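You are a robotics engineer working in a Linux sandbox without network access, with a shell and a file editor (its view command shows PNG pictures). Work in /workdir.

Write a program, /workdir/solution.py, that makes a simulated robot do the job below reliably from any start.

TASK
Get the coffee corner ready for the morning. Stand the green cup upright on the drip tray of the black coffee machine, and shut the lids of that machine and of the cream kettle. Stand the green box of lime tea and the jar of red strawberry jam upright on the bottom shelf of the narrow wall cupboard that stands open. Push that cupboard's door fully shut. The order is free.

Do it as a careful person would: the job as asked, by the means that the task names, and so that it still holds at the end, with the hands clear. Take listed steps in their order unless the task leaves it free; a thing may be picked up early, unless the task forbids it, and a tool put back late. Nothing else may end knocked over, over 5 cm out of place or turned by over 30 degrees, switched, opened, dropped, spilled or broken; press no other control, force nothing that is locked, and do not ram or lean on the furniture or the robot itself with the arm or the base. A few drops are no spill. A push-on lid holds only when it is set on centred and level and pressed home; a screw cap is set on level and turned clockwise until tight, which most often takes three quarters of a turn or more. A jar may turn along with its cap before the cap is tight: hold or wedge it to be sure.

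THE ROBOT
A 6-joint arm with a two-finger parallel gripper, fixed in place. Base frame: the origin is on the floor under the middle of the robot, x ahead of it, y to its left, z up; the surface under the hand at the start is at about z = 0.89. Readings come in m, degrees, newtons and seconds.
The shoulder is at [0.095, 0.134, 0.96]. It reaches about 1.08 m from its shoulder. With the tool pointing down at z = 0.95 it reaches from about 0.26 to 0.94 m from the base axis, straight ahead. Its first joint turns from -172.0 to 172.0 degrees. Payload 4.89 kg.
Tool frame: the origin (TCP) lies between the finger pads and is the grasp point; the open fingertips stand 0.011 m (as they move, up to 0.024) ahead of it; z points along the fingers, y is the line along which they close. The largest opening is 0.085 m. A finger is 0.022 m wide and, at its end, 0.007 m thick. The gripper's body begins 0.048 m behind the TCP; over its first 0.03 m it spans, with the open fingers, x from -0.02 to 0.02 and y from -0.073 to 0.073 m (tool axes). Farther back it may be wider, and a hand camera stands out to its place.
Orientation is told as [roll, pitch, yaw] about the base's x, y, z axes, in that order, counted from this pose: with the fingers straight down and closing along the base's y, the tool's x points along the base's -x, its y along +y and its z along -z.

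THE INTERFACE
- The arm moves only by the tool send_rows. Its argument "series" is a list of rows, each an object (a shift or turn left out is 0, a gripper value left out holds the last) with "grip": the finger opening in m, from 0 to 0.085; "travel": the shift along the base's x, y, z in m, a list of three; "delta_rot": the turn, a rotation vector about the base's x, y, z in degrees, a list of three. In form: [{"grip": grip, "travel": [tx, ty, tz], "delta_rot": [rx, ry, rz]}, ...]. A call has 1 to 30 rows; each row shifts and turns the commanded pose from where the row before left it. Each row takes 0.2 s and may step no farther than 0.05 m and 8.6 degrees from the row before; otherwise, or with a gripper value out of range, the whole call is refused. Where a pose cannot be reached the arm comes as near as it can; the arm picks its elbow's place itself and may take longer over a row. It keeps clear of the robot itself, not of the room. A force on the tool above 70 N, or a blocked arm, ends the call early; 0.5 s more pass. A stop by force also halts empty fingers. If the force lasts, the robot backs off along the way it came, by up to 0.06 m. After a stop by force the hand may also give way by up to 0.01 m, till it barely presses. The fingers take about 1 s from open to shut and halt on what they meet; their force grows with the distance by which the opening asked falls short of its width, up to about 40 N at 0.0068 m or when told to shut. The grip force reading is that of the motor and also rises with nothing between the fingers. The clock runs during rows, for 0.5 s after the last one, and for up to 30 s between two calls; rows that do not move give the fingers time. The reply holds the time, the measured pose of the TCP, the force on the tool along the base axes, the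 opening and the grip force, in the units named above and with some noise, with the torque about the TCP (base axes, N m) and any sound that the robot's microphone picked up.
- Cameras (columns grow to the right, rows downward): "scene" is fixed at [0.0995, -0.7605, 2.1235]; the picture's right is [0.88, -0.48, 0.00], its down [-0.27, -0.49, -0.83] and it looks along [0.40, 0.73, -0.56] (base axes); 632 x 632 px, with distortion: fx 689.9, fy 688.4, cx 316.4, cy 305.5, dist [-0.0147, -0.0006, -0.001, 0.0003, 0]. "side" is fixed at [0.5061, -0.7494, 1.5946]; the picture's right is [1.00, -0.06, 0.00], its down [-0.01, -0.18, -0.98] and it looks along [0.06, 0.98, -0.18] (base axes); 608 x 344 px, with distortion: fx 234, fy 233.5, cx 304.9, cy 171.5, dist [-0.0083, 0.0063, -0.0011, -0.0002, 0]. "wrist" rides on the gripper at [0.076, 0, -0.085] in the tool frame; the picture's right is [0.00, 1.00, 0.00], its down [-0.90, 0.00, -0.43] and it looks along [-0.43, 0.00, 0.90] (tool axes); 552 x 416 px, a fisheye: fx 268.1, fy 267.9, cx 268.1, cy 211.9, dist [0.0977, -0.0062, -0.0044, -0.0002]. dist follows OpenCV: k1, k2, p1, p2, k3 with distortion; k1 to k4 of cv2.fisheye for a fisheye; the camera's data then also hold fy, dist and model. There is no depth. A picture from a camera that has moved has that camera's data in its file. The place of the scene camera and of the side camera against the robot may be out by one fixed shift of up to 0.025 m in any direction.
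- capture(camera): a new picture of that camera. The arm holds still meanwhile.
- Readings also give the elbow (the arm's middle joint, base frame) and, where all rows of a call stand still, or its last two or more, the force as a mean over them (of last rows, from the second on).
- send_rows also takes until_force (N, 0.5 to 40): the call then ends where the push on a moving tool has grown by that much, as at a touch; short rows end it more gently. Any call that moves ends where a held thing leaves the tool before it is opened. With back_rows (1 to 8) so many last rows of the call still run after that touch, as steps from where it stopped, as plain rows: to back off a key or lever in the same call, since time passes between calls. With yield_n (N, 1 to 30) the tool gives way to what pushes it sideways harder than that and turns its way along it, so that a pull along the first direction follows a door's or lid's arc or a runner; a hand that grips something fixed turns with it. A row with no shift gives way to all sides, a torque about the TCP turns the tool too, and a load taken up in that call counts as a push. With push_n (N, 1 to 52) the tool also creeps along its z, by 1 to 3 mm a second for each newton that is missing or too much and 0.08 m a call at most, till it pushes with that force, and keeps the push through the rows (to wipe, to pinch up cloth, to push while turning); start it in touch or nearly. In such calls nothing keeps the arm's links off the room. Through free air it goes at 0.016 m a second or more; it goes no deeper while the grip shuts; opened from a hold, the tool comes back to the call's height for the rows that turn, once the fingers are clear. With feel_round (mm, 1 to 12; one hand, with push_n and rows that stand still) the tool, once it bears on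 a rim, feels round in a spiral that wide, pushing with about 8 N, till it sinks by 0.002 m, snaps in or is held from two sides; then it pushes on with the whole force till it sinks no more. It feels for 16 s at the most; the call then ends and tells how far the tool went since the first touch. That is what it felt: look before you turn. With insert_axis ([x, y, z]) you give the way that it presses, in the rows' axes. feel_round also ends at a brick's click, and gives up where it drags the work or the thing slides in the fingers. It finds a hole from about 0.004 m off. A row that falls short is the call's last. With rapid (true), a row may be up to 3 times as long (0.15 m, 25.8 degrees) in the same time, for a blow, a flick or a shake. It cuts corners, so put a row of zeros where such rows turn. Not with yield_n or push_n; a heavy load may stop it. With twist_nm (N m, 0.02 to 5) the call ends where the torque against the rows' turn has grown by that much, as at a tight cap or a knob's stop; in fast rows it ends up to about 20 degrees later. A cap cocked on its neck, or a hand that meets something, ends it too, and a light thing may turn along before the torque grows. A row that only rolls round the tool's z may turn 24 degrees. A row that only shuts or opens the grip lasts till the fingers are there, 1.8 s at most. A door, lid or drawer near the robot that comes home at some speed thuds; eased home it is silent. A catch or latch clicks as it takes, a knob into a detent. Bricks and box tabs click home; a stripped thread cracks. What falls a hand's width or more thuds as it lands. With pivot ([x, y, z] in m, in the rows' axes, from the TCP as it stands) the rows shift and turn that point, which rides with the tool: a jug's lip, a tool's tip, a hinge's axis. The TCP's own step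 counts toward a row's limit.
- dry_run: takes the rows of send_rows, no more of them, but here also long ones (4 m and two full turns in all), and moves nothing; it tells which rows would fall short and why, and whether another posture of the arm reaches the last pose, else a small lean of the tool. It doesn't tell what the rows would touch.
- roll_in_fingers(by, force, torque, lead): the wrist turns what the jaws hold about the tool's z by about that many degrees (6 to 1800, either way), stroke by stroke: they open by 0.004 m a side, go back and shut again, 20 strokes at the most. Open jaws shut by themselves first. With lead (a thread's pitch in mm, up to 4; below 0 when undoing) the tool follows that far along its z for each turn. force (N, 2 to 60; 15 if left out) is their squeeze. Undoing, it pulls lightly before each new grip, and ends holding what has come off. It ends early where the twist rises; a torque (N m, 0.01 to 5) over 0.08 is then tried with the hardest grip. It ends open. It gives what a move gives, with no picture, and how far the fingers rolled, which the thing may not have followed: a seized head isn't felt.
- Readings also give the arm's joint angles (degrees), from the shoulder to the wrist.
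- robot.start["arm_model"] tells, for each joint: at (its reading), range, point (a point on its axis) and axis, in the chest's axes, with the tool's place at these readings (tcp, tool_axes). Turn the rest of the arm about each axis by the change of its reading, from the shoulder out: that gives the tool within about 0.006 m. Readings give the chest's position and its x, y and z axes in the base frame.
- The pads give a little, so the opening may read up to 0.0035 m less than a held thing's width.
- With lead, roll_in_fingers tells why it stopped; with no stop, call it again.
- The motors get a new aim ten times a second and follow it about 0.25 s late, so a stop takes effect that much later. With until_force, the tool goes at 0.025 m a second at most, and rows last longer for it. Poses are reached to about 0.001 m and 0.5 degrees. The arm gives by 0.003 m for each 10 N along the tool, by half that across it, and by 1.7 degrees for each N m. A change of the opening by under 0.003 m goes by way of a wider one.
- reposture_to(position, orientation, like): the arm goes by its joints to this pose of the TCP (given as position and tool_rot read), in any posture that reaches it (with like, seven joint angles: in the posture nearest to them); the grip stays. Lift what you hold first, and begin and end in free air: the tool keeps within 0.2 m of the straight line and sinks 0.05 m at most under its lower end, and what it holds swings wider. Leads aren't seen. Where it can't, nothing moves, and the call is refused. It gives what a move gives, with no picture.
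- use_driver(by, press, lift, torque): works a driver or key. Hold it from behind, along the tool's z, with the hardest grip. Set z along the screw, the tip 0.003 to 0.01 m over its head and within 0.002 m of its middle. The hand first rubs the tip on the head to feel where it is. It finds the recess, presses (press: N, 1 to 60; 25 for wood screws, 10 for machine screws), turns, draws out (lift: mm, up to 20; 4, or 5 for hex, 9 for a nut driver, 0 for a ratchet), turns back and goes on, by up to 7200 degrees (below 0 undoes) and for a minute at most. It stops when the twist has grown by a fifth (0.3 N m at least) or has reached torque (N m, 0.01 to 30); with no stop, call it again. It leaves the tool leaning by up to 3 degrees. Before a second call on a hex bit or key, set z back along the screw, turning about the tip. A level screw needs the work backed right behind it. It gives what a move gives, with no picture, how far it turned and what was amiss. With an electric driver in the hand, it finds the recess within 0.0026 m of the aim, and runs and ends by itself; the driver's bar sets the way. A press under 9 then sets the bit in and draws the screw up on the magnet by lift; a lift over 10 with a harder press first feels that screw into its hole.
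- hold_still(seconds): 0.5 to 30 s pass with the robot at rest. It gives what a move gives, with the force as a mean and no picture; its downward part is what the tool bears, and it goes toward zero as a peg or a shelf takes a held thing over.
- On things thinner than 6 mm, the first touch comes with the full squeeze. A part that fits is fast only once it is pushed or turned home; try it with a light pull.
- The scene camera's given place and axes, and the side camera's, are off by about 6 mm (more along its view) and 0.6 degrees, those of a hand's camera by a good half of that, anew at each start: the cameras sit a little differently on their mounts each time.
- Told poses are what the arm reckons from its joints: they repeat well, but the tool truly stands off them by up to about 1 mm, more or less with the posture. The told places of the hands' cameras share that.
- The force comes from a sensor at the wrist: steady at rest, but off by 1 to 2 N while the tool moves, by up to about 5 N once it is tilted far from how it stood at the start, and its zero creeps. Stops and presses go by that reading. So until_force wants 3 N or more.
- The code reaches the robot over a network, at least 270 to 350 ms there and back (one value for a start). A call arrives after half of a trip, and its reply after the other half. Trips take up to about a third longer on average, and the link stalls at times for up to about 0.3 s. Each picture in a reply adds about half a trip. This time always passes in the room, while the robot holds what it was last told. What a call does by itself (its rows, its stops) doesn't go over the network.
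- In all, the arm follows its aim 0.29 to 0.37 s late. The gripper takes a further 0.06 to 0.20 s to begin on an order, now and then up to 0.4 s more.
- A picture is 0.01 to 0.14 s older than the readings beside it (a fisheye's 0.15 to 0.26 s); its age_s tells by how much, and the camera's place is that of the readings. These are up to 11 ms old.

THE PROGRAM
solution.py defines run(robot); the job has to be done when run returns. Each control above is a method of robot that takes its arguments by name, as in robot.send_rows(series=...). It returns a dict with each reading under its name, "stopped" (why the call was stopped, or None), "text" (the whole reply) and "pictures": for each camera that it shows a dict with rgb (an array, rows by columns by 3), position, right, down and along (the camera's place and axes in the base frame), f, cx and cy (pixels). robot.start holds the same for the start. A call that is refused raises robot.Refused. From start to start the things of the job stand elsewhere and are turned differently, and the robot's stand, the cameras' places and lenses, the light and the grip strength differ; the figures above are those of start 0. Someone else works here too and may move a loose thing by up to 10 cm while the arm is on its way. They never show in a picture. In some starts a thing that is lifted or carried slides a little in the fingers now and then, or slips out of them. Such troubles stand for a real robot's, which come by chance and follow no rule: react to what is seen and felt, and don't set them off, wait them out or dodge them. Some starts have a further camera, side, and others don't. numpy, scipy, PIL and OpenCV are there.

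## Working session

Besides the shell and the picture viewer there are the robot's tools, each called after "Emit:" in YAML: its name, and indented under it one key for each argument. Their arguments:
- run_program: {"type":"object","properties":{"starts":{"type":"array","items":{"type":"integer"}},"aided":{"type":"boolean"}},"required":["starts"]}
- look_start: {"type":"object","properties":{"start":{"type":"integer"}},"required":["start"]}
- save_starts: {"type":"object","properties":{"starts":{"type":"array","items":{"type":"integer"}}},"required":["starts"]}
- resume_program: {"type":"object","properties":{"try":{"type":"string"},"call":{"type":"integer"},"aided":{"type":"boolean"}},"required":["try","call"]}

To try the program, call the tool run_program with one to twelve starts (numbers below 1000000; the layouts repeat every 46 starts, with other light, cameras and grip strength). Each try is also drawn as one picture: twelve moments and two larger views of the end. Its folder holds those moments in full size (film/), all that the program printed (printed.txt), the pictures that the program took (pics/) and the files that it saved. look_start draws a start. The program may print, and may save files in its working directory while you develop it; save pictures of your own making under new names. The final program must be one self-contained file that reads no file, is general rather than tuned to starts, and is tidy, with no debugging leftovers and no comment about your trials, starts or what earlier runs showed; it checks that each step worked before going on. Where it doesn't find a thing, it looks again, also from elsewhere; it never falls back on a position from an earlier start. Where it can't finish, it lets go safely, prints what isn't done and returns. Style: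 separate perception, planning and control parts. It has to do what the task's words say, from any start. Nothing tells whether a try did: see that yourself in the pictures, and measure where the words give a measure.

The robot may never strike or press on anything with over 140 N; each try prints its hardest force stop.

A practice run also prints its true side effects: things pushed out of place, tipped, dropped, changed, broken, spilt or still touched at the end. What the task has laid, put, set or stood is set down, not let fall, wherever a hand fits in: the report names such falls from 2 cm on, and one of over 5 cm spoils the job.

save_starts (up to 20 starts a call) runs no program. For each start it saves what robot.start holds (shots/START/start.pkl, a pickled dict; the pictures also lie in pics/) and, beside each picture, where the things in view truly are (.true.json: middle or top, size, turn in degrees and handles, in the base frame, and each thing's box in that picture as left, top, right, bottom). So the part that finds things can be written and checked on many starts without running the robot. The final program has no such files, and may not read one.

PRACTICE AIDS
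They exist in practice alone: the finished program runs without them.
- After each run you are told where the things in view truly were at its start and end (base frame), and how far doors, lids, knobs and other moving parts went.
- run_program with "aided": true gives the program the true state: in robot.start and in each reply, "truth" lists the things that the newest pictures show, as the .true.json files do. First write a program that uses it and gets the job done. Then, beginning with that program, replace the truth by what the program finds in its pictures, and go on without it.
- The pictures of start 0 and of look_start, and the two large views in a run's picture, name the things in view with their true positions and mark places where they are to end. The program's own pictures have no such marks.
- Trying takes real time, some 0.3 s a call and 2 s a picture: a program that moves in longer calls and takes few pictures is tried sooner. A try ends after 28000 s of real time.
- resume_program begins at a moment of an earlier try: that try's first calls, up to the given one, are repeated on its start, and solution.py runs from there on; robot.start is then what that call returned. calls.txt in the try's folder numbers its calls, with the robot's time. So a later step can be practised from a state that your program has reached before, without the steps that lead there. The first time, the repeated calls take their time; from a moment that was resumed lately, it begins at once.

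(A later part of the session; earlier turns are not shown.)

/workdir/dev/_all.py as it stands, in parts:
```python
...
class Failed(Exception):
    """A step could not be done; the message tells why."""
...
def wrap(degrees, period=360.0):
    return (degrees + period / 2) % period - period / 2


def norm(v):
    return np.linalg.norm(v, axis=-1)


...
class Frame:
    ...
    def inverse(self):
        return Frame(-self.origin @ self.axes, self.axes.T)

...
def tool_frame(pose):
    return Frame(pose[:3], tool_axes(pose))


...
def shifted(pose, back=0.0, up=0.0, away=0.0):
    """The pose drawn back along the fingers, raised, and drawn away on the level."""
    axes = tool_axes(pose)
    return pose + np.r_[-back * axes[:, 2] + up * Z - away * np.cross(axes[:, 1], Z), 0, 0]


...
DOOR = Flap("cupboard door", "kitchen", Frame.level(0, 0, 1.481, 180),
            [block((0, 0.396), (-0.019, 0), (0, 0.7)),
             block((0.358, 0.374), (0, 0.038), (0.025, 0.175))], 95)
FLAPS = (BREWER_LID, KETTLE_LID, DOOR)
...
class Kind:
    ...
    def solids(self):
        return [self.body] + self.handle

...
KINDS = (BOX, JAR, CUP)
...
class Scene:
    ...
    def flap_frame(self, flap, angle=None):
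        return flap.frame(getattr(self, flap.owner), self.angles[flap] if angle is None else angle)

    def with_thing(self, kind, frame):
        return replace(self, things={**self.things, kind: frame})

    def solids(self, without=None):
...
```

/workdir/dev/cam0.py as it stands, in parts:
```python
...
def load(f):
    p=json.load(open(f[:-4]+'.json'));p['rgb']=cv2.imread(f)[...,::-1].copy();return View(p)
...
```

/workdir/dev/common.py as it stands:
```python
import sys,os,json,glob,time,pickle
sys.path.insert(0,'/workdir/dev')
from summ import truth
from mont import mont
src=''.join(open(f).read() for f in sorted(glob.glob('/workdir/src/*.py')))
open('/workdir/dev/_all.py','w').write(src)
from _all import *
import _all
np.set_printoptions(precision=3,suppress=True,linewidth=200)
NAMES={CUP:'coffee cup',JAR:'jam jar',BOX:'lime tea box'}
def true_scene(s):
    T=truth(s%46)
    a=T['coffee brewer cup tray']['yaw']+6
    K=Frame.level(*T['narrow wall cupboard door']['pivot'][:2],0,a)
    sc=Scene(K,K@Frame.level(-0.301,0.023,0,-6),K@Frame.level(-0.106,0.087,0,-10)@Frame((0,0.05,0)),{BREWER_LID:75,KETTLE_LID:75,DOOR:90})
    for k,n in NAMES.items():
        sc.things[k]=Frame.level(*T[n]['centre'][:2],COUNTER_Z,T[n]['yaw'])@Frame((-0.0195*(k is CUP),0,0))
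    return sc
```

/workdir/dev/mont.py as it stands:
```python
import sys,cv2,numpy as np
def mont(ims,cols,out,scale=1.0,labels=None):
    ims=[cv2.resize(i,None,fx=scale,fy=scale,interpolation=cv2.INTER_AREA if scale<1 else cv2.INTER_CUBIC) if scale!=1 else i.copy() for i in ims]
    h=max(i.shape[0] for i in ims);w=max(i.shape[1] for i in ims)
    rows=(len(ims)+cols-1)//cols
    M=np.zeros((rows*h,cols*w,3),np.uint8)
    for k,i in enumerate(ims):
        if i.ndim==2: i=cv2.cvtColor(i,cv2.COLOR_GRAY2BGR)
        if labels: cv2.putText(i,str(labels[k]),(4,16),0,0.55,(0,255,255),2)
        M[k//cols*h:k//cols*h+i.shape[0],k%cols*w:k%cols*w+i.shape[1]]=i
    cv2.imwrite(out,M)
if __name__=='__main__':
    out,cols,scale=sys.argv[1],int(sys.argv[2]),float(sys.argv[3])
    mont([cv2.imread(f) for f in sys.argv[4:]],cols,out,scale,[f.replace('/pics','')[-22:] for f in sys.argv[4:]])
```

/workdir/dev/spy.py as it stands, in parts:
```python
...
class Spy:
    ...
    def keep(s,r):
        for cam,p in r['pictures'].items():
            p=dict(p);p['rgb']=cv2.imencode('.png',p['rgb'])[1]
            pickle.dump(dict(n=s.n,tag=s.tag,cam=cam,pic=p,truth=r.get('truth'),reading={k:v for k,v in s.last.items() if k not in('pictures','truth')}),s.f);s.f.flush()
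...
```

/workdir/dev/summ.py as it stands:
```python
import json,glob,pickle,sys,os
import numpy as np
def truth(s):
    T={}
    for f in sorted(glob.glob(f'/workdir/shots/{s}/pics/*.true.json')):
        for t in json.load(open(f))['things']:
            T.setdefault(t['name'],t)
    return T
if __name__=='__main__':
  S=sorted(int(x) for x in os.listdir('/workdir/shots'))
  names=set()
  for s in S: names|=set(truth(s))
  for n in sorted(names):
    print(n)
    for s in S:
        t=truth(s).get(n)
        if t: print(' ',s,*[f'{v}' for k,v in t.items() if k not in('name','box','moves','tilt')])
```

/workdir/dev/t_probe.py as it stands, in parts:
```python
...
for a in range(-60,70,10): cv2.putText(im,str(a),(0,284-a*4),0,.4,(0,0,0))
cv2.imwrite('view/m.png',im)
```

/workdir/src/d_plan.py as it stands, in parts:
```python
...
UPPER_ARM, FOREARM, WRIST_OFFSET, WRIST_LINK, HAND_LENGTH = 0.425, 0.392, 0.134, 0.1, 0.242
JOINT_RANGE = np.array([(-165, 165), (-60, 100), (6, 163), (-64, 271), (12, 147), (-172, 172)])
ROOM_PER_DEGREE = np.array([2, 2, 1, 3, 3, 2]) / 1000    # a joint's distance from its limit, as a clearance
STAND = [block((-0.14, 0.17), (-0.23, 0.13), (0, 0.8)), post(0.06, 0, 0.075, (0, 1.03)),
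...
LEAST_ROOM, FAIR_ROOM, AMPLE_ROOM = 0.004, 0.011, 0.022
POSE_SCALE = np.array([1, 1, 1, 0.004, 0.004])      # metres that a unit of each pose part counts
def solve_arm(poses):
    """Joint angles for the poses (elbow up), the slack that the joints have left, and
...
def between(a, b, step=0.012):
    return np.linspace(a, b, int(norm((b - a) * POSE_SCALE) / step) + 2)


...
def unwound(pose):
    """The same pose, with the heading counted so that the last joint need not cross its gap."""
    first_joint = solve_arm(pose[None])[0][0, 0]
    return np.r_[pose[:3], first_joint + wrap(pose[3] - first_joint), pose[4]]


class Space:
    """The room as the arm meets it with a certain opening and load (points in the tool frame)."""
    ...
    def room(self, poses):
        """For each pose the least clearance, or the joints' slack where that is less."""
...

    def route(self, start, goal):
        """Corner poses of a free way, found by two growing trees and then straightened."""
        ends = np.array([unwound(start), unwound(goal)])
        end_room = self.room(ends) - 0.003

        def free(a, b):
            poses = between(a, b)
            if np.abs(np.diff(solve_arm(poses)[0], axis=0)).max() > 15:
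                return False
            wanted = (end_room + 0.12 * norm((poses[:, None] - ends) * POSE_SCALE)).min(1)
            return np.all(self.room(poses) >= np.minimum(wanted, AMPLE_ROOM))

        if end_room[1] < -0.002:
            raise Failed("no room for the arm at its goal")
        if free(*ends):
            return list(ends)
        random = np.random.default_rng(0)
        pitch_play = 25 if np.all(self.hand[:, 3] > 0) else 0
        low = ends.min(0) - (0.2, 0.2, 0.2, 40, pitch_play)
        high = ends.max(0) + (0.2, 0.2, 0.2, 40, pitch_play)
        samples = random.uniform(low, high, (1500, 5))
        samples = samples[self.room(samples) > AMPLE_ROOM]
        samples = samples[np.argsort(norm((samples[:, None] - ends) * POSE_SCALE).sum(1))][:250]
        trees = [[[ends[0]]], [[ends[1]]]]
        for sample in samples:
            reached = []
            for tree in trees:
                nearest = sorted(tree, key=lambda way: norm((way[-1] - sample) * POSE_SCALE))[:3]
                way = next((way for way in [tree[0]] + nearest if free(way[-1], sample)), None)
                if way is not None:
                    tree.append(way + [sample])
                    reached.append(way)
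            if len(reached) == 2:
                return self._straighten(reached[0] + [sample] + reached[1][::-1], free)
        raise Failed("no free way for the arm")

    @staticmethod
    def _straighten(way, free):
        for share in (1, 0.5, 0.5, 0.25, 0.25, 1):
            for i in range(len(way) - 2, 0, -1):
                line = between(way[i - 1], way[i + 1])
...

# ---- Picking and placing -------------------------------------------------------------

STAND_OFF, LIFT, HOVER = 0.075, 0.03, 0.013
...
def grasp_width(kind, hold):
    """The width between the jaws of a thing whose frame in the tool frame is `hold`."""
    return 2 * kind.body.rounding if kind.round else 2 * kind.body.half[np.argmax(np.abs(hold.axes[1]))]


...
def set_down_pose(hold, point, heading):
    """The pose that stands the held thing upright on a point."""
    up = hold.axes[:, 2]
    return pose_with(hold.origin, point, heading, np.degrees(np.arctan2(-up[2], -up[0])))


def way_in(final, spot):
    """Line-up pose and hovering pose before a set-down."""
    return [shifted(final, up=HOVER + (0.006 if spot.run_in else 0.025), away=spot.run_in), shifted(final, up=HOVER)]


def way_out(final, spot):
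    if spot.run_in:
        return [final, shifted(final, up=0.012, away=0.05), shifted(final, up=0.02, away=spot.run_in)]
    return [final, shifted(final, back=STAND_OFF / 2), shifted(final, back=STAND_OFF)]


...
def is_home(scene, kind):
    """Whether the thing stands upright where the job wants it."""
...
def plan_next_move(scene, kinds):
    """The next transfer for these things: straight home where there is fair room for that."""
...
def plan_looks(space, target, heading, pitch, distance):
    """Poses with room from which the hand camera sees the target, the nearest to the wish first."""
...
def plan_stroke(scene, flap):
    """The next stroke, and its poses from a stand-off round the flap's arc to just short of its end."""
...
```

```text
truly, at the start (base frame, m): coffee brewer lid middle [0.261, 0.722, 1.251], turned to 75.0 degrees (shut 0.0, open 80.0); kettle lid middle [0.446, 0.672, 1.161], turned to 75.0 degrees (shut 0.0, open 82.0); jam jar middle [0.355, 0.357, 0.937], turned 58.0 degrees; lime tea box middle [0.47, 0.481, 0.95], turned -133.0 degrees; coffee cup middle [-0.003, 0.458, 0.929], turned -133.0 degrees; coffee brewer cup tray top [0.247, 0.593, 0.912], turned -6.0 degrees; narrow wall cupboard door middle [0.539, 0.372, 1.828], turned to 90.0 degrees (shut 0.0, open 95.0)
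truly, at the end (base frame, m): coffee brewer lid middle [0.254, 0.651, 1.192], turned to -0.0 degrees (shut 0.0, open 80.0); kettle lid middle [0.453, 0.714, 1.105], turned to -0.0 degrees (shut 0.0, open 82.0); coffee cup middle [0.232, 0.606, 0.951], turned 142.0 degrees; coffee brewer cup tray top [0.247, 0.593, 0.912], turned -6.0 degrees; narrow wall cupboard door middle [0.35, 0.579, 1.828], turned to -0.0 degrees (shut 0.0, open 95.0); coffee brewer power button middle [0.22, 0.583, 1.13], slid to -0.0 (shut 0.0, open 0.002); coffee brewer cup button middle [0.272, 0.577, 1.13], slid to -0.0 (shut 0.0, open 0.002); coffee brewer middle [0.257, 0.685, 1.031], turned -6.0 degrees; brewer water tank middle [0.267, 0.782, 1.012], turned -6.0 degrees; kettle switch middle [0.348, 0.68, 0.928], turned to 0.0 degrees (shut 0.0, open 14.0); coffee brewer plug middle [0.395, 0.88, 1.135], turned 0.0 degrees
truly, parts that move: coffee brewer lid turns from 0 (shut) to 80 (open) degrees: 75 at the start, -0 to 75 on the way, -0 at the end; kettle lid turns from 0 (shut) to 82 (open) degrees: 75 at the start, -0 to 75 on the way, -0 at the end; narrow wall cupboard door turns from 0 (shut) to 95 (open) degrees: 90 at the start, 0 to 90 on the way, -0 at the end; coffee brewer cup button slides from 0 (shut) to 2 (open) mm: -0 at the start, -0 to -0 on the way, -0 at the end; coffee brewer power button slides from 0 (shut) to 2 (open) mm: -0 at the start, -0 to -0 on the way, -0 at the end; kettle switch turns from 0 (shut) to 14 (open) degrees: 0 at the start, 0 to 0 on the way, 0 at the end; dishwasher start button slides from 0 (shut) to 2 (open) mm: -0 at the start, -0 to -0 on the way, -0 at the end; bottle cupboard door turns from 0 (shut) to 95 (open) degrees: 0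 at the start, 0 to 0 on the way, 0 at the end
LOST jam jar
MOVED jam jar

start 30: the program ran to its end; ended at 366 s after 147 calls; force stops 0; side effects: none; picture: runs/006_start30/film.png
truly, at the start (base frame, m): coffee brewer lid middle [0.801, 0.291, 1.251], turned to 75.0 degrees (shut 0.0, open 80.0); kettle lid middle [0.896, 0.125, 1.161], turned to 75.0 degrees (shut 0.0, open 82.0); jam jar middle [0.438, 0.078, 0.937], turned -15.0 degrees; narrow wall cupboard bottom shelf top [0.883, 0.247, 1.497], turned -45.0 degrees; lime tea box middle [0.723, -0.086, 0.95], turned -65.0 degrees; coffee cup middle [0.424, 0.212, 0.929], turned 44.0 degrees; coffee brewer cup tray top [0.701, 0.209, 0.912], turned -51.0 degrees; narrow wall cupboard door middle [0.75, -0.154, 1.828], turned to 90.0 degrees (shut 0.0, open 95.0); coffee brewer power button middle [0.674, 0.221, 1.13], slid to -0.0 (shut 0.0, open 0.002); coffee brewer cup button middle [0.707, 0.181, 1.13], slid to -0.0 (shut 0.0, open 0.002); coffee brewer middle [0.772, 0.267, 1.031], turned -51.0 degrees
truly, at the end (base frame, m): coffee brewer lid middle [0.746, 0.246, 1.192], turned to -0.0 degrees (shut 0.0, open 80.0); kettle lid middle [0.931, 0.149, 1.105], turned to -0.0 degrees (shut 0.0, open 82.0); jam jar middle [0.838, 0.168, 1.544], turned -70.0 degrees; narrow wall cupboard bottom shelf top [0.883, 0.247, 1.497], turned -45.0 degrees; lime tea box middle [0.763, 0.25, 1.557], turned 45.0 degrees; coffee cup middle [0.697, 0.229, 0.951], turned 99.0 degrees; coffee brewer cup tray top [0.701, 0.209, 0.912], turned -51.0 degrees; narrow wall cupboard door middle [0.763, 0.127, 1.828], turned to -0.0 degrees (shut 0.0, open 95.0); coffee brewer power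 button middle [0.674, 0.221, 1.13], slid to -0.0 (shut 0.0, open 0.002); coffee brewer cup button middle [0.707, 0.181, 1.13], slid to -0.0 (shut 0.0, open 0.002); coffee brewer middle [0.772, 0.267, 1.031], turned -51.0 degrees; brewer water tank middle [0.848, 0.329, 1.012], turned -51.0 degrees
truly, parts that move: coffee brewer lid turns from 0 (shut) to 80 (open) degrees: 75 at the start, -0 to 75 on the way, -0 at the end; kettle lid turns from 0 (shut) to 82 (open) degrees: 75 at the start, -0 to 75 on the way, -0 at the end; narrow wall cupboard door turns from 0 (shut) to 95 (open) degrees: 90 at the start, 0 to 90 on the way, -0 at the end; coffee brewer power button slides from 0 (shut) to 2 (open) mm: -0 at the start, -0 to -0 on the way, -0 at the end; coffee brewer cup button slides from 0 (shut) to 2 (open) mm: -0 at the start, -0 to -0 on the way, -0 at the end; kettle switch turns from 0 (shut) to 14 (open) degrees: 0 at the start, 0 to 0 on the way, 0 at the end; dishwasher program dial turns from 0 (shut) to 240 (open) degrees: 0 at the start, 0 to 0 on the way, 0 at the end; dishwasher start button slides from 0 (shut) to 2 (open) mm: -0 at the start, -0 to -0 on the way, -0 at the end
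LOST cup
```

```bash
cd /workdir; for s in 4 5 7 8 10 13 15 18 19 22 23 30; do grep -B1 TRUTH runs/006_start$s/calls.log | grep -v '^--' | sed 's/ uf=.* p=/ p=/; s/ F=\[[^]]*\]//; s/  */ /g' | paste - - | sed "s/^/$s/" | cut -c1-330; done
```

```text
4 #69 166.8 grip>_send 2r p=[0.6409, 0.0183, 0.9727] o=0.0595 g=5.3 	 TRUTH lime tea box [0.641 0.039 0.95 ] moved [0. 0.003 0. ] in hand [ 0.011 -0.0001 0.0287] was [ 0.0123 -0.0001 0.0259] tilt 0 foot 0.89
5 #60 163.4 grip>_send 2r p=[0.0338, 0.4801, 0.9756] o=0.0853 g=0.0 	 TRUTH coffee cup [0.051 0.497 0.929] moved [-0.005 0.008 -0.029] in hand [0.03 0.0199 0.0381] was [0.0022 0.0128 0.0265] tilt 0 foot 0.89
5 #61 165.5 grip>_send 2r p=[0.0339, 0.4799, 0.9758] o=0.0716 g=29.1 	 TRUTH coffee cup [0.051 0.494 0.929] moved [ 0. -0.003 0. ] in hand [0.03 0.0171 0.0386] was [0.03 0.0199 0.0381] tilt 0 foot 0.89
7 #18 53.3 grip>_send 2r p=[0.4, 0.3138, 0.9846] o=0.0852 g=0.1 	 TRUTH jam jar [0.402 0.308 0.937] moved [ 0. 0. -0.029] in hand [0.0382 0. 0.0291] was [ 0.0131 -0.0001 0.0146] tilt 0 foot 0.89
8 #37 106.5 glide>_run>_send 6r p=[0.5361, 0.1432, 0.9599] o=0.0707 g=19.3 	 TRUTH coffee cup [0.524 0.129 0.939] moved [ 0.003 0. -0.028] in hand [ 0.0135 -0.0128 0.021 ] was [ 0.0154 -0.0119 0.0168] tilt 2 foot 0.898
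8 #52 146.7 grip>_send 2r p=[0.5381, 0.1492, 0.9756] o=0.0852 g=0.0 	 TRUTH coffee cup [0.528 0.135 0.929] moved [ 0.002 0.006 -0.029] in hand [ 0.03 -0.0102 0.0384] was [ 0.0029 -0.0122 0.0267] tilt 0 foot 0.89
8 #53 149.5 grip>_send 2r p=[0.5384, 0.1493, 0.9759] o=0.0716 g=19.6 	 TRUTH coffee cup [0.526 0.134 0.929] moved [-0.002 -0.001 0. ] in hand [ 0.0296 -0.0125 0.0394] was [ 0.03 -0.0102 0.0384] tilt 0 foot 0.89
10 #16 39.8 glide>_run>_send 6r p=[0.5344, 0.0381, 0.9854] o=0.0688 g=26.6 	 TRUTH jam jar [0.539 0.046 0.938] moved [0.002 0.004 0.001] in hand [0.0409 0.0001 0.0256] was [ 0.0149 -0.0001 0.0113] tilt 0 foot 0.891
10 #42 116.3 grip>_send 2r p=[0.7501, 0.2367, 1.5834] o=0.0852 g=0.1 	 TRUTH lime tea box [0.762 0.249 1.557] moved [-0.001 0. -0.002] in hand [0.017 0.0003 0.0265] was [ 0.0148 -0.0002 0.0262] tilt 0 foot 1.497
13 #39 110.2 glide>_run>_send 16r p=[0.659, 0.3369, 1.5754] o=0.0684 g=28.0 	 TRUTH jam jar [0.664 0.34 1.555] moved [ 0.115 0.088 -0.008] in hand [ 0.017 -0.0006 0.0127] was [0.0154 0.0006 0.0119] tilt 1 foot 1.507
13 #71 186.7 grip>_send 2r p=[0.3611, 0.3959, 0.976] o=0.0851 g=0.0 	 TRUTH coffee cup [0.353 0.383 0.929] moved [ 0.006 0.006 -0.03 ] in hand [ 0.0305 -0.0057 0.0385] was [ 0.0019 -0.0106 0.027 ] tilt 0 foot 0.89
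13 #72 189.4 grip>_send 2r p=[0.3612, 0.3961, 0.9763] o=0.0718 g=30.1 	 TRUTH coffee cup [0.348 0.383 0.929] moved [-0.005 0. 0. ] in hand [ 0.0301 -0.0108 0.0395] was [ 0.0305 -0.0057 0.0385] tilt 0 foot 0.89
15 #12 39.4 grip>_send 2r p=[0.6724, 0.0775, 0.9727] o=0.0597 g=5.7 	 TRUTH lime tea box [0.692 0.071 0.95 ] moved [ 0.003 -0.001 0. ] in hand [ 0.0109 -0.0008 0.0287] was [ 0.0123 -0.0007 0.0257] tilt 0 foot 0.89
15 #53 154.5 grip>_send 2r p=[0.4285, 0.2774, 0.9751] o=0.0853 g=0.1 	 TRUTH coffee cup [0.426 0.257 0.929] moved [-0.005 0.005 -0.029] in hand [ 0.031 -0.0094 0.0387] was [ 0.0025 -0.0063 0.03 ] tilt 0 foot 0.89
15 #54 157.5 grip>_send 2r p=[0.4284, 0.2774, 0.9752] o=0.0716 g=25.2 	 TRUTH coffee cup [0.429 0.257 0.929] moved [0.003 0. 0. ] in hand [ 0.0305 -0.0065 0.0397] was [ 0.031 -0.0094 0.0387] tilt 0 foot 0.89
18 #14 42.0 glide>_run>_send 6r p=[0.6913, -0.1129, 1.0026] o=0.0596 g=5.2 	 TRUTH lime tea box [ 0.701 -0.108 0.95 ] moved [-0.007 -0.003 0. ] in hand [ 0.0435 -0.0002 0.0315] was [ 0.0128 -0.0002 0.0268] tilt 0 foot 0.89
18 #52 153.6 grip>_send 2r p=[0.4188, 0.3015, 0.976] o=0.0852 g=0.1 	 TRUTH coffee cup [0.411 0.288 0.929] moved [-0.007 0.01 -0.03 ] in hand [ 0.0339 -0.0138 0.0333] was [ 0.0024 -0.0125 0.0261] tilt 0 foot 0.89
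18 #53 156.3 grip>_send 2r p=[0.4187, 0.3016, 0.9762] o=0.0716 g=29.1 	 TRUTH coffee cup [0.408 0.286 0.929] moved [-0.003 -0.002 0. ] in hand [ 0.0339 -0.0174 0.0337] was [ 0.0339 -0.0138 0.0333] tilt 0 foot 0.89
19 #15 48.0 grip>_send 2r p=[0.4952, -0.0454, 0.9738] o=0.0601 g=9.6 	 TRUTH lime tea box [ 0.506 -0.028 0.95 ] moved [0.001 0.003 0. ] in hand [0.0119 0.0012 0.029 ] was [0.0131 0.0002 0.0261] tilt 0 foot 0.89
19 #30 88.5 go>travel>glide>_run>_send 16r p=[0.4728, 0.0932, 0.9971] o=0.0853 g=0.9 	 TRUTH jam jar [0.424 0.082 0.937] moved [-0.061 -0.079 0. ] in hand [0.0633 0.0442 0.0126] was [-0.0069 -0.027 0.239 ] tilt 0 foot 0.89
19 #60 170.2 grip>_send 2r p=[0.3368, 0.2591, 0.9756] o=0.0853 g=0.1 	 TRUTH coffee cup [0.348 0.246 0.929] moved [-0.001 0.007 -0.029] in hand [0.0309 0.0111 0.0373] was [0.003 0.0121 0.0266] tilt 0 foot 0.89
19 #61 172.6 grip>_send 2r p=[0.3367, 0.2592, 0.9758] o=0.0716 g=33.9 	 TRUTH coffee cup [0.35 0.246 0.929] moved [0.002 0. 0. ] in hand [0.031 0.0132 0.0375] was [0.0309 0.0111 0.0373] tilt 0 foot 0.89
22 #58 158.2 grip>_send 2r p=[0.2722, 0.2979, 0.976] o=0.0853 g=0.1 	 TRUTH coffee cup [0.261 0.282 0.929] moved [ 0.002 0.002 -0.03 ] in hand [ 0.0294 -0.0114 0.0399] was [ 0.0032 -0.0136 0.0254] tilt 0 foot 0.89
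22 #59 160.9 grip>_send 2r p=[0.2723, 0.2988, 0.9762] o=0.0706 g=21.0 	 TRUTH coffee cup [0.258 0.282 0.929] moved [-0.003 0. 0. ] in hand [ 0.0291 -0.0144 0.0408] was [ 0.0294 -0.0114 0.0399] tilt 0 foot 0.89
23 #21 60.2 glide>_run>_send 6r p=[0.3567, 0.3522, 0.9849] o=0.0683 g=42.6 	 TRUTH jam jar [0.356 0.362 0.937] moved [0. 0.005 0. ] in hand [ 0.0384 -0.0006 0.0303] was [ 0.0143 -0.001 0.0134] tilt 0 foot 0.89
23 #23 64.0 go>travel>glide>_run>_send 20r p=[0.3441, 0.4117, 1.1583] o=0.0112 g=1.0 stopped in row 11: the held thing left the tool 	 TRUTH jam jar [0.367 0.401 0.937] moved [0.011 0.039 0. ] in hand [ 0.2022 -0.0236 0.0903] was [ 0.0384 -0.0006 0.0303] tilt 0 foot 0.89
23 #34 87.5 go>travel>glide>_run>_send 13r p=[0.3791, 0.3315, 0.9926] o=0.0851 g=0.1 	 TRUTH jam jar [0.424 0.408 0.937] moved [0.057 0.007 0. ] in hand [ 0.0146 -0.0572 0.0865] was [ 0.0999 -0.0903 0.2422] tilt 0 foot 0.89
23 #62 159.2 grip>_send 2r p=[0.4582, 0.4676, 0.9729] o=0.0601 g=7.5 	 TRUTH lime tea box [0.473 0.482 0.95 ] moved [0.003 0.001 0. ] in hand [ 0.0111 -0.0008 0.0287] was [0.0123 0.0007 0.0262] tilt 0 foot 0.89
23 #66 166.8 go>travel>glide>_run>_send 17r p=[0.3677, 0.4839, 1.3012] o=0.0597 g=4.2 	 TRUTH lime tea box [0.376 0.502 1.275] moved [-0.096 0.019 0.295] in hand [ 0.0145 -0.001 0.0295] was [ 0.0115 -0.0002 0.0288] tilt 2 foot 1.214
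30 #36 90.3 go>travel>glide>_run>_send 11r p=[0.5214, 0.1644, 0.9984] o=0.0 g=10.8 stopped in row 10: the held thing left the tool 	 TRUTH coffee cup [0.487 0.172 0.929] moved [ 0.064 -0.041 -0.03 ] in hand [0.0633 0.0334 0.0306] was [ 0.0022 -0.013 0.0259] tilt 0 foot 0.89
```

```bash
cd /workdir; for s in 4 5 8 10 13 15 18 19 22 23 30; do grep -B1 "capture wrist gripped" runs/006_start$s/calls.log | grep -o "o=.*g=[0-9.]*\|gripped.*" | tr '\n' ' '; echo; done; awk '/FLAP cupb/{f=1} f{print}' runs/006_start23/calls.log | grep -v "view>\|capture" | sed 's/ the force on the tool.*asked//' | cut -c1-130 | head -30
```

```text
o=0.0705 g=23.6 gripped jam jar o=0.0707 g=23.9 gripped cup o=0.0595 g=4.7 gripped tea box gripped tea box 
o=0.0597 g=5.7 gripped tea box o=0.0713 g=28.9 gripped jam jar o=0.0708 g=28.9 gripped cup 
o=0.0609 g=6.6 gripped tea box o=0.0712 g=19.5 gripped cup o=0.0707 g=19.8 gripped cup 
o=0.0684 g=26.4 gripped jam jar o=0.0605 g=11.3 gripped tea box o=0.0709 g=26.5 gripped cup 
o=0.0607 g=9.1 gripped tea box o=0.0696 g=30.6 gripped jam jar o=0.0703 g=30.2 gripped cup o=0.0707 g=30.5 gripped cup 
gripped tea box o=0.0708 g=25.5 gripped jam jar o=0.0708 g=25.8 gripped cup 
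o=0.0596 g=6.8 gripped tea box o=0.0716 g=29.4 gripped jam jar o=0.0708 g=29.5 gripped cup 
gripped tea box o=0.0713 g=34.4 gripped jam jar o=0.0709 g=34.2 gripped cup 
o=0.0608 g=6.7 gripped tea box o=0.0695 g=20.5 gripped jam jar o=0.0695 g=20.3 gripped cup 
o=0.07 g=41.5 gripped jam jar o=0.0709 g=42.1 gripped jam jar gripped tea box o=0.07 g=42.2 gripped cup 
o=0.0715 g=30.3 gripped jam jar o=0.0699 g=30.5 gripped cup o=0.0692 g=30.2 gripped cup o=0.0596 g=5.8 gripped tea box o=0.06 g=7.7 gripped tea box 
FLAP cupboard door 90.0
  #118 305.6 grip>_send 2r uf=None p=[0.4464, 0.6824, 1.199] F=[0.5, 1.6, -0.7] o=0.0 g=32.5  
  #119 311.4 go>travel>glide>_run>_send 24r uf=None p=[0.5467, 0.2811, 1.4252] F=[-1.6, 3.4, 1.6] o=0.0 g=32.4  
  #121 315.6 glide>_run>_send 8r uf=8 p=[0.5806, 0.2881, 1.4735] F=[-1.6, 3.1, 1.9] o=0.0 g=32.5  
  #122 323.5 glide>_run>_send 17r uf=12 p=[0.4268, 0.3324, 1.473] F=[-1.2, 3.8, 1.8] o=0.0 g=32.7  
  #123 331.4 glide>_run>_send 17r uf=12 p=[0.3391, 0.4662, 1.4733] F=[-1.2, 3.8, 1.8] o=0.0 g=32.7  
  #124 333.3 glide>_run>_send 5r uf=None p=[0.3431, 0.4543, 1.4731] F=[-0.6, 3.9, 1.6] o=0.0 g=32.7  
  #125 335.9 glide>_run>_send 8r uf=None p=[0.3252, 0.4324, 1.4327] F=[-0.9, 4.5, 2.1] o=0.0 g=31.9  
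  #126 338.4 grip>_send 2r uf=None p=[0.3253, 0.4324, 1.4327] F=[-1.0, 4.5, 1.9] o=0.0851 g=0.0  
look failed no free way for the arm
look failed no free way for the arm
look failed no free way for the arm
look failed no free way for the arm
view door [-0.1653 -0.3392  1.3867] 85.0 -25.0
FLAP cupboard door 22.1
  #129 347.8 grip>_send 2r uf=None p=[0.3253, 0.4324, 1.4327] F=[-1.0, 3.8, 1.9] o=0.0 g=32.0  
  #130 350.9 go>travel>glide>_run>_send 11r uf=None p=[0.3269, 0.3949, 1.4715] F=[0.2, 4.1, 2.1] o=0.0 g=31.9  
  #132 354.8 glide>_run>_send 8r uf=8 p=[0.3321, 0.4367, 1.4977] F=[-0.7, 4.0, 1.4] o=0.0 g=31.5  
  #133 360.3 glide>_run>_send 12r uf=12 p=[0.3079, 0.5374, 1.5009] F=[0.3, 4.1, 1.4] o=0.0 g=31.2  ['heard: click']
  #134 362.9 glide>_run>_send 16r uf=10 p=[0.3089, 0.5439, 1.5005] F=[0.5, 1.0, 1.6] o=0.0 g=32.4 stopped in row 8: 
press -0.006494616805549747
  #135 364.9 glide>_run>_send 5r uf=None p=[0.3074, 0.526, 1.5016] F=[-0.4, 4.4, 2.0] o=0.0 g=31.4  
  #136 367.4 glide>_run>_send 8r uf=None p=[0.3077, 0.481, 1.4805] F=[-0.1, 4.6, 1.9] o=0.0 g=31.7  
  #137 370.0 grip>_send 2r uf=None p=[0.3078, 0.481, 1.4805] F=[-0.2, 4.7, 1.8] o=0.0851 g=0.0  
look failed no free way for the arm
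look failed no free way for the arm
look failed no free way for the arm
look failed no free way for the arm
view door [-0.1653 -0.3392  1.3867] 85.0 -25.0
view end1 [-0.2212 -0.1624  1.2748] 85.0 35.0
```

```bash
cd /workdir; python3 - <<'EOF'
p='src/d_plan.py';s=open(p).read()
i=s.index("    def route(self, start, goal):");j=s.index("# ---- Picking and placing")
s=s[:i]+'''    def route(self, start, goal):
        """Corner poses of a free way; near its ends it need be no roomier than they are."""
        ends = np.array([unwound(start), unwound(goal)])
        end_room = self.room(ends) - 0.003

        def free_part(a, b):
            poses = between(a, b)
            jumps = np.abs(np.diff(solve_arm(poses)[0], axis=0)).max(1) > 15
            wanted = (end_room + 0.12 * norm((poses[1:, None] - ends) * POSE_SCALE)).min(1)
            blocked = jumps | (self.room(poses[1:]) < np.minimum(wanted, margin))
            return poses[:np.argmax(np.r_[blocked, True]) + 1], not blocked.any()

        for margin in (AMPLE_ROOM, FAIR_ROOM) if end_room[1] > -0.002 else ():
            way = grow_trees(ends, free_part)
            if way:
                return straighten(way, lambda a, b: free_part(a, b)[1])
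        raise Failed("no free way for the arm")


def grow_trees(ends, free_part):
    """Grows a tree of free straight moves from each end until the two meet."""
    if free_part(*ends)[1]:
        return list(ends)
    random = np.random.default_rng(0)
    trees = [[[ends[0]]], [[ends[1]]]]
    for attempt in range(250):
        play = np.array([0.2, 0.2, 0.2, 50, 40]) * min(1, 0.4 + attempt / 50)
        aim = random.uniform(ends.min(0) - play, ends.max(0) + play)
        for tree in trees[::(-1) ** attempt]:
            way = min(tree, key=lambda way: norm((way[-1] - aim) * POSE_SCALE))
            part, arrived = free_part(way[-1], aim)
            aim = part[-1 if arrived else 2 * (len(part) - 1) // 3]
            tree.append(way if np.array_equal(aim, way[-1]) else way + [aim])
        if arrived:
            return trees[0][-1] + trees[1][-1][-2::-1]
    return None


def straighten(way, free):
    """Drops the corners that aren't needed and draws the others toward the straight line."""
    for share in (1, 1, 0.5, 1, 0.5, 0.25, 0.25, 1):
        for i in range(len(way) - 2, 0, -1):
            line = between(way[i - 1], way[i + 1])
            foot = line[np.argmin(norm((line - way[i]) * POSE_SCALE))]
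            corner = way[i] + share * (foot - way[i])
            if free(way[i - 1], corner) and free(corner, way[i + 1]):
                way[i:i + 1] = [] if share == 1 else [corner]
    return way


'''+s[j:]
s=s.replace("ROOM_PER_DEGREE = np.array([2, 2, 1, 3, 3, 2])","ROOM_PER_DEGREE = np.array([2, 2, 2, 4, 8, 3])")
open(p,'w').write(s)
EOF
cat > dev/t_plan.py <<'EOF'
from common import *
SURVEY=[((-0.3,-0.13,0.89),80,80,0.37),((-0.2,0.08,1.08),85,35,0.40),((-0.25,0.08,1.12),35,30,0.38),((-0.14,-0.05,1.5),65,-25,0.40)]
def sim(s,sc):
    t=time.time();out=[];K=sc.kitchen
    st={'pose':np.r_[pickle.load(open(f'/workdir/shots/{s%34}/start.pkl','rb'))['position'],0,90]}
    def go(p,space=None):
        t=time.time()
        try:
            r=(space or Space(sc.solids())).route(st['pose'],p);L=norm(np.diff(r,axis=0)*POSE_SCALE).sum()/(norm((r[0]-r[-1])*POSE_SCALE)+.01)
            n=str(len(r))+(f'x{L:.1f}' if L>1.6 else '')
        except Failed: n='NOWAY'
        st['pose']=p
        return n+(f'({time.time()-t:.0f}s)' if time.time()-t>3 else '')
    def view(target,h,p,d): return go(plan_looks(Space(sc.solids()),K(target),K.yaw+h,p,d)[0])
    out.append(','.join(view(*v) for v in SURVEY))
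    for n in range(8):
        kinds=[k for k in KINDS if not is_home(sc,k)]
        if not kinds:break
        w0=view(*SURVEY[0])
        p=plan_next_move(sc,kinds)
        if p is None: out.append('NONE '+str([k.name for k in kinds]));break
        hold=tool_frame(p.grasp).inverse()@sc.things[p.kind]
        fin=set_down_pose(hold,p.spot.point,p.heading)
        w1=go(shifted(p.grasp,back=STAND_OFF));st['pose']=shifted(p.grasp,up=LIFT)
        w2=go(way_in(fin,p.spot)[0],Space(sc.solids(without=p.kind),grasp_width(p.kind,hold),hold(p.kind.hull)))
        st['pose']=way_out(fin,p.spot)[-1]
        out.append(f"{p.kind.name[-3:]}{'' if p.spot.run_in else '*'} h{wrap(p.grasp[3]-K.yaw):.0f} p{p.grasp[4]:.0f} r{p.room*1000:.0f} w{w0},{w1},{w2}")
        sc=sc.with_thing(p.kind,tool_frame(fin)@hold)
    o=[]
    for f in FLAPS+(DOOR,):
        k,w=plan_stroke(sc,f);o.append(go(w[0],Space(sc.solids(),k.opening)));sc.angles[f]=k.angles[1]
        st['pose']=shifted(w[-1]+np.r_[0.012*sc.flap_frame(f).axes[:,1],0,0],back=0.05)
        if f is DOOR:o.append(view(*SURVEY[3]))
    print(s,' | '.join(out+[','.join(o)]),f'{time.time()-t:.0f}s',flush=True)
if __name__=='__main__':
  for s in (map(int,sys.argv[1:]) if sys.argv[1:] else range(34)): sim(s,true_scene(s))
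EOF
export OMP_NUM_THREADS=1; python3 dev/t_plan.py 5 7 8 10 12 > /tmp/a.txt & sleep 1; python3 dev/t_plan.py 13 15 18 19 22 23; wait; cat /tmp/a.txt
```

```text
13 2,2,3,NOWAY(6s) | box h91 p27 r23 wNOWAY(5s),2,2 | jar h115 p21 r25 w2,2,2 | cup h-65 p40 r14 w2,2,3 | 4,2,2,NOWAY(5s),NOWAY(5s),NOWAY(6s) 35s
15 2,2,3,NOWAY(4s) | box h29 p27 r23 wNOWAY(4s),2,2 | jar h35 p30 r23 w2,2,2 | cup h-5 p35 r18 w2,3,3 | 5,2,2,NOWAY(3s),NOWAY(4s),NOWAY(3s) 23s
18 2,2,3,NOWAY(3s) | box h73 p24 r29 wNOWAY(4s),2,2 | jar h105 p25 r22 w2,2,2 | cup h-15 p35 r16 w2,2,3 | 5,2,2,NOWAY(3s),NOWAY(3s),NOWAY(3s) 22s
19 2,2,4,NOWAY(3s) | box h100 p27 r24 wNOWAY(3s),3,2 | jar h105 p30 r24 w2,2,2 | cup h35 p35 r18 w2,3,3 | 5,2,2,NOWAY,NOWAY,NOWAY 20s
22 2,2,3,3 | box h91 p24 r29 w3,2,2 | jar h15 p30 r24 w2,2,2 | cup h-45 p35 r16 w2,3,3 | 5,2,2,2,2,2 5s
23 3,5x2.1,4,NOWAY(3s) | jar h10 p30 r24 wNOWAY(3s),4x1.9,3 | box h47 p27 r24 w2,3,2 | cup h-180 p35 r17 w3,3,3 | 5,2,2,NOWAY,NOWAY,NOWAY 20s
5 2,3,3,4 | box h57 p24 r27 w4,2,2 | jar h20 p30 r22 w2,4,3 | cup h70 p35 r16 w2,4,2 | 4x1.7,2,2,2,2,2 11s
7 2,2,3,NOWAY(4s) | jar h-15 p30 r22 wNOWAY(4s),3,3 | cup h-55 p35 r18 w2,3,3 | box h24 p27 r24 w2,2,2 | 5x2.6,2,2,NOWAY(3s),NOWAY(4s),NOWAY(4s) 24s
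8 2,2,2,2 | box h101 p27 r18 w3,2,3 | cup* h15 p90 r19 w2,2,2 | cup h-45 p35 r19 w2,2,3 | jar h25 p30 r10 w2,2,2 | 4x1.7,2,2,2,2,2 31s
10 2,2,2,2 | jar h85 p23 r22 w2,2,3 | box h8 p24 r22 w2,2,2 | cup h155 p35 r18 w2,2,2 | 4,2,2,2,2,2 7s
12 2,2,3,3 | box h77 p24 r29 w3,2,2 | jar h55 p30 r24 w2,2,2 | cup h-45 p30 r13 w2,2,3 | 5,2,2,2,2,2 7s
```

```bash
cd /workdir; sed -i 's/(-64, 271)/(15, 271)/' src/d_plan.py; export OMP_NUM_THREADS=1; python3 dev/t_plan.py $(seq 0 16) > /tmp/a.txt & sleep 1; python3 dev/t_plan.py $(seq 17 33) > /tmp/b.txt; wait; cat /tmp/a.txt /tmp/b.txt | grep -E "NO|\*| r[0-9] | r1[0-2] |x[2-9]|s\)"
```

```text
0 2,2,2,2 | jar h35 p27 r15 w3,2,2 | cup h-65 p35 r18 w2,2,3 | box* h37 p90 r21 w2,2,2 | box h165 p27 r21 w2,3,2 | 5x2.6,2,2,2,2,2 8s
2 2,2,3,3 | jar h75 p21 r25 w3,2,2 | cup h-65 p35 r19 w2,2,3 | box* h-49 p90 r22 w2,2,2 | box h0 p27 r22 w2,2,2 | 6x1.9,2,2,2,2,2 6s
4 2,2,3,3 | jar h45 p30 r25 w3,2,3 | cup h155 p35 r18 w2,2,2 | box* h-14 p90 r24 w2,2,2 | box h135 p27 r24 w2,3,2 | 6x1.9,2,2,2,2,2 5s
7 2,2,3,3 | jar h-15 p30 r22 w3,3,3 | cup h-55 p35 r18 w2,3,3 | box h24 p27 r24 w2,2,2 | 5x2.6,2,2,2,2,2 5s
8 2,2,2,2 | box h101 p27 r18 w3,2,3 | cup* h15 p90 r19 w2,2,2 | cup h-45 p35 r19 w2,2,3 | jar h25 p30 r10 w2,2,2 | 4x1.7,2,2,2,2,2 22s
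16 2,2,3,3 | jar h45 p30 r24 w3,2,2 | cup h-15 p35 r16 w2,2,3 | box* h129 p90 r18 w2,2,2 | box h120 p30 r18 w2,2,2 | 5x2.6,2,2,2,2,2 5s
20 2,2,3,3 | jar h105 p21 r31 w3,2,2 | cup h15 p35 r18 w2,3,2 | box* h40 p90 r18 w2,2,2 | box h150 p30 r18 w2,3,2 | 6x1.9,2,2,2,2,2 6s
21 2,2,3,3 | jar h85 p30 r24 w3,2,2 | cup h-155 p40 r12 w2,2,3 | box h15 p27 r24 w2,2,2 | 5x2.6,2,2,2,2,2 6s
23 3,5x2.1,4,3 | jar h10 p30 r24 w4,4x1.9,3 | box h47 p27 r24 w2,3,2 | cup h-180 p35 r17 w3,3,3 | 5,2,2,2,2,2 7s
29 2,2,2,2 | box h158 p27 r18 w3,3,4 | cup h-45 p40 r13 w2,2,2 | jar h95 p21 r11 w2,2,2 | 5x1.6,2,2,2,2,2 13s
30 2,2,2,2 | jar h105 p21 r25 w2,2,2 | cup h125 p35 r18 w2,2,2 | box* h-20 p90 r23 w2,2,2 | box h0 p27 r23 w2,2,2 | 4x1.6,2,2,2,2,2 5s
```

```bash
cd /workdir; cat dev/cam0.py | head -90; cat > /tmp/t.py <<'EOF'
import sys;sys.path.insert(0,'/workdir/dev')
from common import *
st=pickle.load(open('shots/1/start.pkl','rb'))
for c,p in st['pictures'].items(): print(c,{k:v for k,v in p.items() if k!='rgb'})
ims=[cv2.imread(f'shots/{s}/pics/000_wrist.png') for s in range(34)]
m=np.median(np.array(ims),0).astype(np.uint8)
m=(255*(m/255.)**0.6).astype(np.uint8)
m=cv2.resize(m[240:,:],None,fx=3,fy=3,interpolation=cv2.INTER_CUBIC)
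for x in range(0,552,20): cv2.putText(m,str(x),(x*3-8,12),0,.35,(0,255,255));cv2.line(m,(x*3+1,14),(x*3+1,22),(0,255,255))
for y in range(260,416,20): cv2.putText(m,str(y),(0,(y-240)*3+4),0,.35,(0,255,255))
cv2.imwrite('view/m.png',m)
EOF
python3 /tmp/t.py
```

```text
import sys; sys.path.insert(0,'/workdir/dev')
from kin0 import *
import cv2,json,glob
from scipy.optimize import least_squares
np.set_printoptions(precision=4,suppress=True,linewidth=200)
class View:
    def __init__(s,p):
        s.rgb=np.asarray(p['rgb']);s.pos=np.array(p['position'],float)
        U,_,V=np.linalg.svd(np.c_[p['right'],p['down'],p['along']]);s.R=U@V
        s.pos0,s.R0=s.pos.copy(),s.R.copy()
        s.f=np.array([p['f'],p.get('fy',p['f'])]);s.c=np.array([p['cx'],p['cy']]);s.d=np.array(p['dist'],float);s.fish=p['model']=='fisheye'
    def fix(s,x):
        s.pos=s.pos0+s.R0@x[:3];s.R=s.R0@Rot.from_rotvec(x[3:6]).as_matrix()
    def proj(s,P):
        X=(np.asarray(P)-s.pos)@s.R
        r=np.hypot(X[...,0],X[...,1])+1e-12;d=s.d
        if s.fish:
            t=np.arctan2(r,X[...,2]);t2=t*t;k=t*(1+t2*(d[0]+t2*(d[1]+t2*(d[2]+t2*d[3]))))/r
        else:
            t2=(r/X[...,2])**2;k=(1+t2*(d[0]+t2*d[1]))/X[...,2]
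        return X[...,:2]*k[...,None]*s.f+s.c
    def local(s,uv):
        m=(np.asarray(uv,float)-s.c)/s.f;r=np.linalg.norm(m,axis=-1)+1e-12;t=r.copy();d=s.d
        for _ in range(12):
            t2=t*t;t=r/(1+t2*(d[0]+t2*(d[1]+(t2*(d[2]+t2*d[3]) if s.fish else 0))))
        if not s.fish:t=np.arctan(t)
        return np.concatenate([m*(np.sin(t)/r)[...,None],np.cos(t)[...,None]],-1)
    def ray(s,uv): return s.local(uv)@s.R.T
def load(f):
    p=json.load(open(f[:-4]+'.json'));p['rgb']=cv2.imread(f)[...,::-1].copy();return View(p)
def rect(v,o,a,b,ra,rb,res=0.0005,grid=0.02,T=lambda p:p):
    A=np.arange(ra[0],ra[1],res);Bv=np.arange(rb[1],rb[0],-res)
    P=np.array(o)+A[None,:,None]*np.array(a)+Bv[:,None,None]*np.array(b)
    uv=v.proj(T(P)).astype(np.float32)
    im=cv2.remap(v.rgb[...,::-1],uv[...,0],uv[...,1],cv2.INTER_CUBIC)
    im=(255*(im/255.)**0.65).astype(np.uint8);g=im.copy()
    for x in np.arange(np.ceil(ra[0]/grid)*grid,ra[1],grid):
        i=int(round((x-ra[0])/res));cv2.line(g,(i,0),(i,9999),(0,255,255),1)
    for y in np.arange(np.ceil(rb[0]/grid)*grid,rb[1],grid):
        i=int(round((rb[1]-y)/res));cv2.line(g,(0,i),(9999,i),(0,255,255),1)
    im=cv2.addWeighted(im,0.75,g,0.25,0)
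    for x in np.arange(np.ceil(ra[0]/grid)*grid,ra[1],grid):
        cv2.putText(im,f'{x*100:.0f}',(int((x-ra[0])/res)-8,im.shape[0]-4),0,0.4,(0,0,255),1)
    for y in np.arange(np.ceil(rb[0]/grid)*grid,rb[1],grid):
        cv2.putText(im,f'{y*100:.0f}',(2,int((rb[1]-y)/res)+4),0,0.4,(0,0,255),1)
    return im
def calib(V):
    sift=cv2.SIFT_create(1500,contrastThreshold=0.02);F=[]
    for v in V:
        g=cv2.cvtColor(v.rgb,cv2.COLOR_RGB2GRAY);k,d=sift.detectAndCompute(g,None)
        F.append((np.array([x.pt for x in k])-0.25,d))
    M=[]
    for i in range(len(V)):
        for j in range(i):
            b=V[i].pos-V[j].pos
            if np.linalg.norm(b)<0.03: continue
            m=[a for a,c in cv2.BFMatcher().knnMatch(F[i][1],F[j][1],k=2) if a.distance<0.75*c.distance]
            for a in m:
                p,q=F[i][0][a.queryIdx],F[j][0][a.trainIdx]
                if np.linalg.norm(p-q)>4: M.append((i,j,*p,*q))
    M=np.array(M);I,J=M[:,0].astype(int),M[:,1].astype(int)
    def res(x):
        for v in V:v.fix(x)
        R=np.array([v.R for v in V]);P=np.array([v.pos for v in V])
        o=x[6:8] if len(x)>6 else 0
        a=np.einsum('nij,nj->ni',R[I],V[0].local(M[:,2:4]+o));b=np.einsum('nij,nj->ni',R[J],V[0].local(M[:,4:6]+o))
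        t=P[I]-P[J];na=np.cross(t,a);nb=np.cross(t,b)
        return 268*np.sum(na*b,1)/np.sqrt(np.sum(na*na+nb*nb,1))
    ok=np.abs(res(np.zeros(6)))<8
    print(len(M),ok.sum(),np.median(np.abs(res(np.zeros(6))[ok])))
    for n in (8,6):
        s=least_squares(lambda x:res(x)[ok],np.zeros(n),loss='cauchy',f_scale=0.5,x_scale=[.003]*6+[1]*(n-6))
        print(s.x[:3]*1000,np.degrees(s.x[3:6]),s.x[6:],np.median(np.abs(s.fun)))
    res(s.x)
    return s.x
if __name__=='__main__':
    fs=sorted(glob.glob('runs/003_start1/pics/*wrist.png'));V=[load(f) for f in fs]
    x=calib(V);np.save('dev/cal003.npy',x)
    calib(V[:5]);calib(V[::4]);calib(V[1::4])
    L=pickle.load(open('runs/003_start1/log.pkl','rb'));print(L[0]['text'],L[0]['taken'])
    import re
    t=open('runs/003_start1/printed.txt').read()
    P=[json.loads(x) for x in re.findall(r'^position: (.*)',t,re.M)];Rr=[json.loads(x) for x in re.findall(r'tool_rot: (.*)',t)]
    for v,p,r in list(zip(V[1:],P,Rr))[:12]:
        R=readR({'tool_rot':r});print(R.T@(v.pos0-p),(R.T@v.R0).ravel())
scene {'position': array([ 0.286, -0.668,  1.6  ]), 'right': array([ 0.964, -0.267,  0.   ]), 'down': array([-0.075, -0.27 , -0.96 ]), 'along': array([ 0.256,  0.925, -0.28 ]), 'f': 465.6, 'cx': 316.4, 'cy': 305.5, 'fy': 464.6, 'dist': array([-0.015, -0.001, -0.001,  0.   ,  0.   ]), 'model': 'radial', 'age_s': 0.042}
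wrist {'position': array([0.424, 0.037, 1.314]), 'right': array([ 0.   ,  1.   , -0.003]), 'down': array([0.902, 0.001, 0.431]), 'along': array([ 0.431, -0.003, -0.902]), 'f': 268.1, 'cx': 268.1, 'cy': 211.9, 'fy': 267.9, 'dist': array([ 0.098, -0.006, -0.004, -0.   ]), 'model': 'fisheye', 'age_s': 0.168}
side {'position': array([ 0.078, -1.268,  2.059]), 'right': array([ 0.959, -0.284,  0.   ]), 'down': array([-0.118, -0.399, -0.909]), 'along': array([ 0.259,  0.872, -0.416]), 'f': 456.3, 'cx': 304.9, 'cy': 171.5, 'fy': 455.4, 'dist': array([-0.008,  0.006, -0.001, -0.   ,  0.   ]), 'model': 'radial', 'age_s': 0.037}
```

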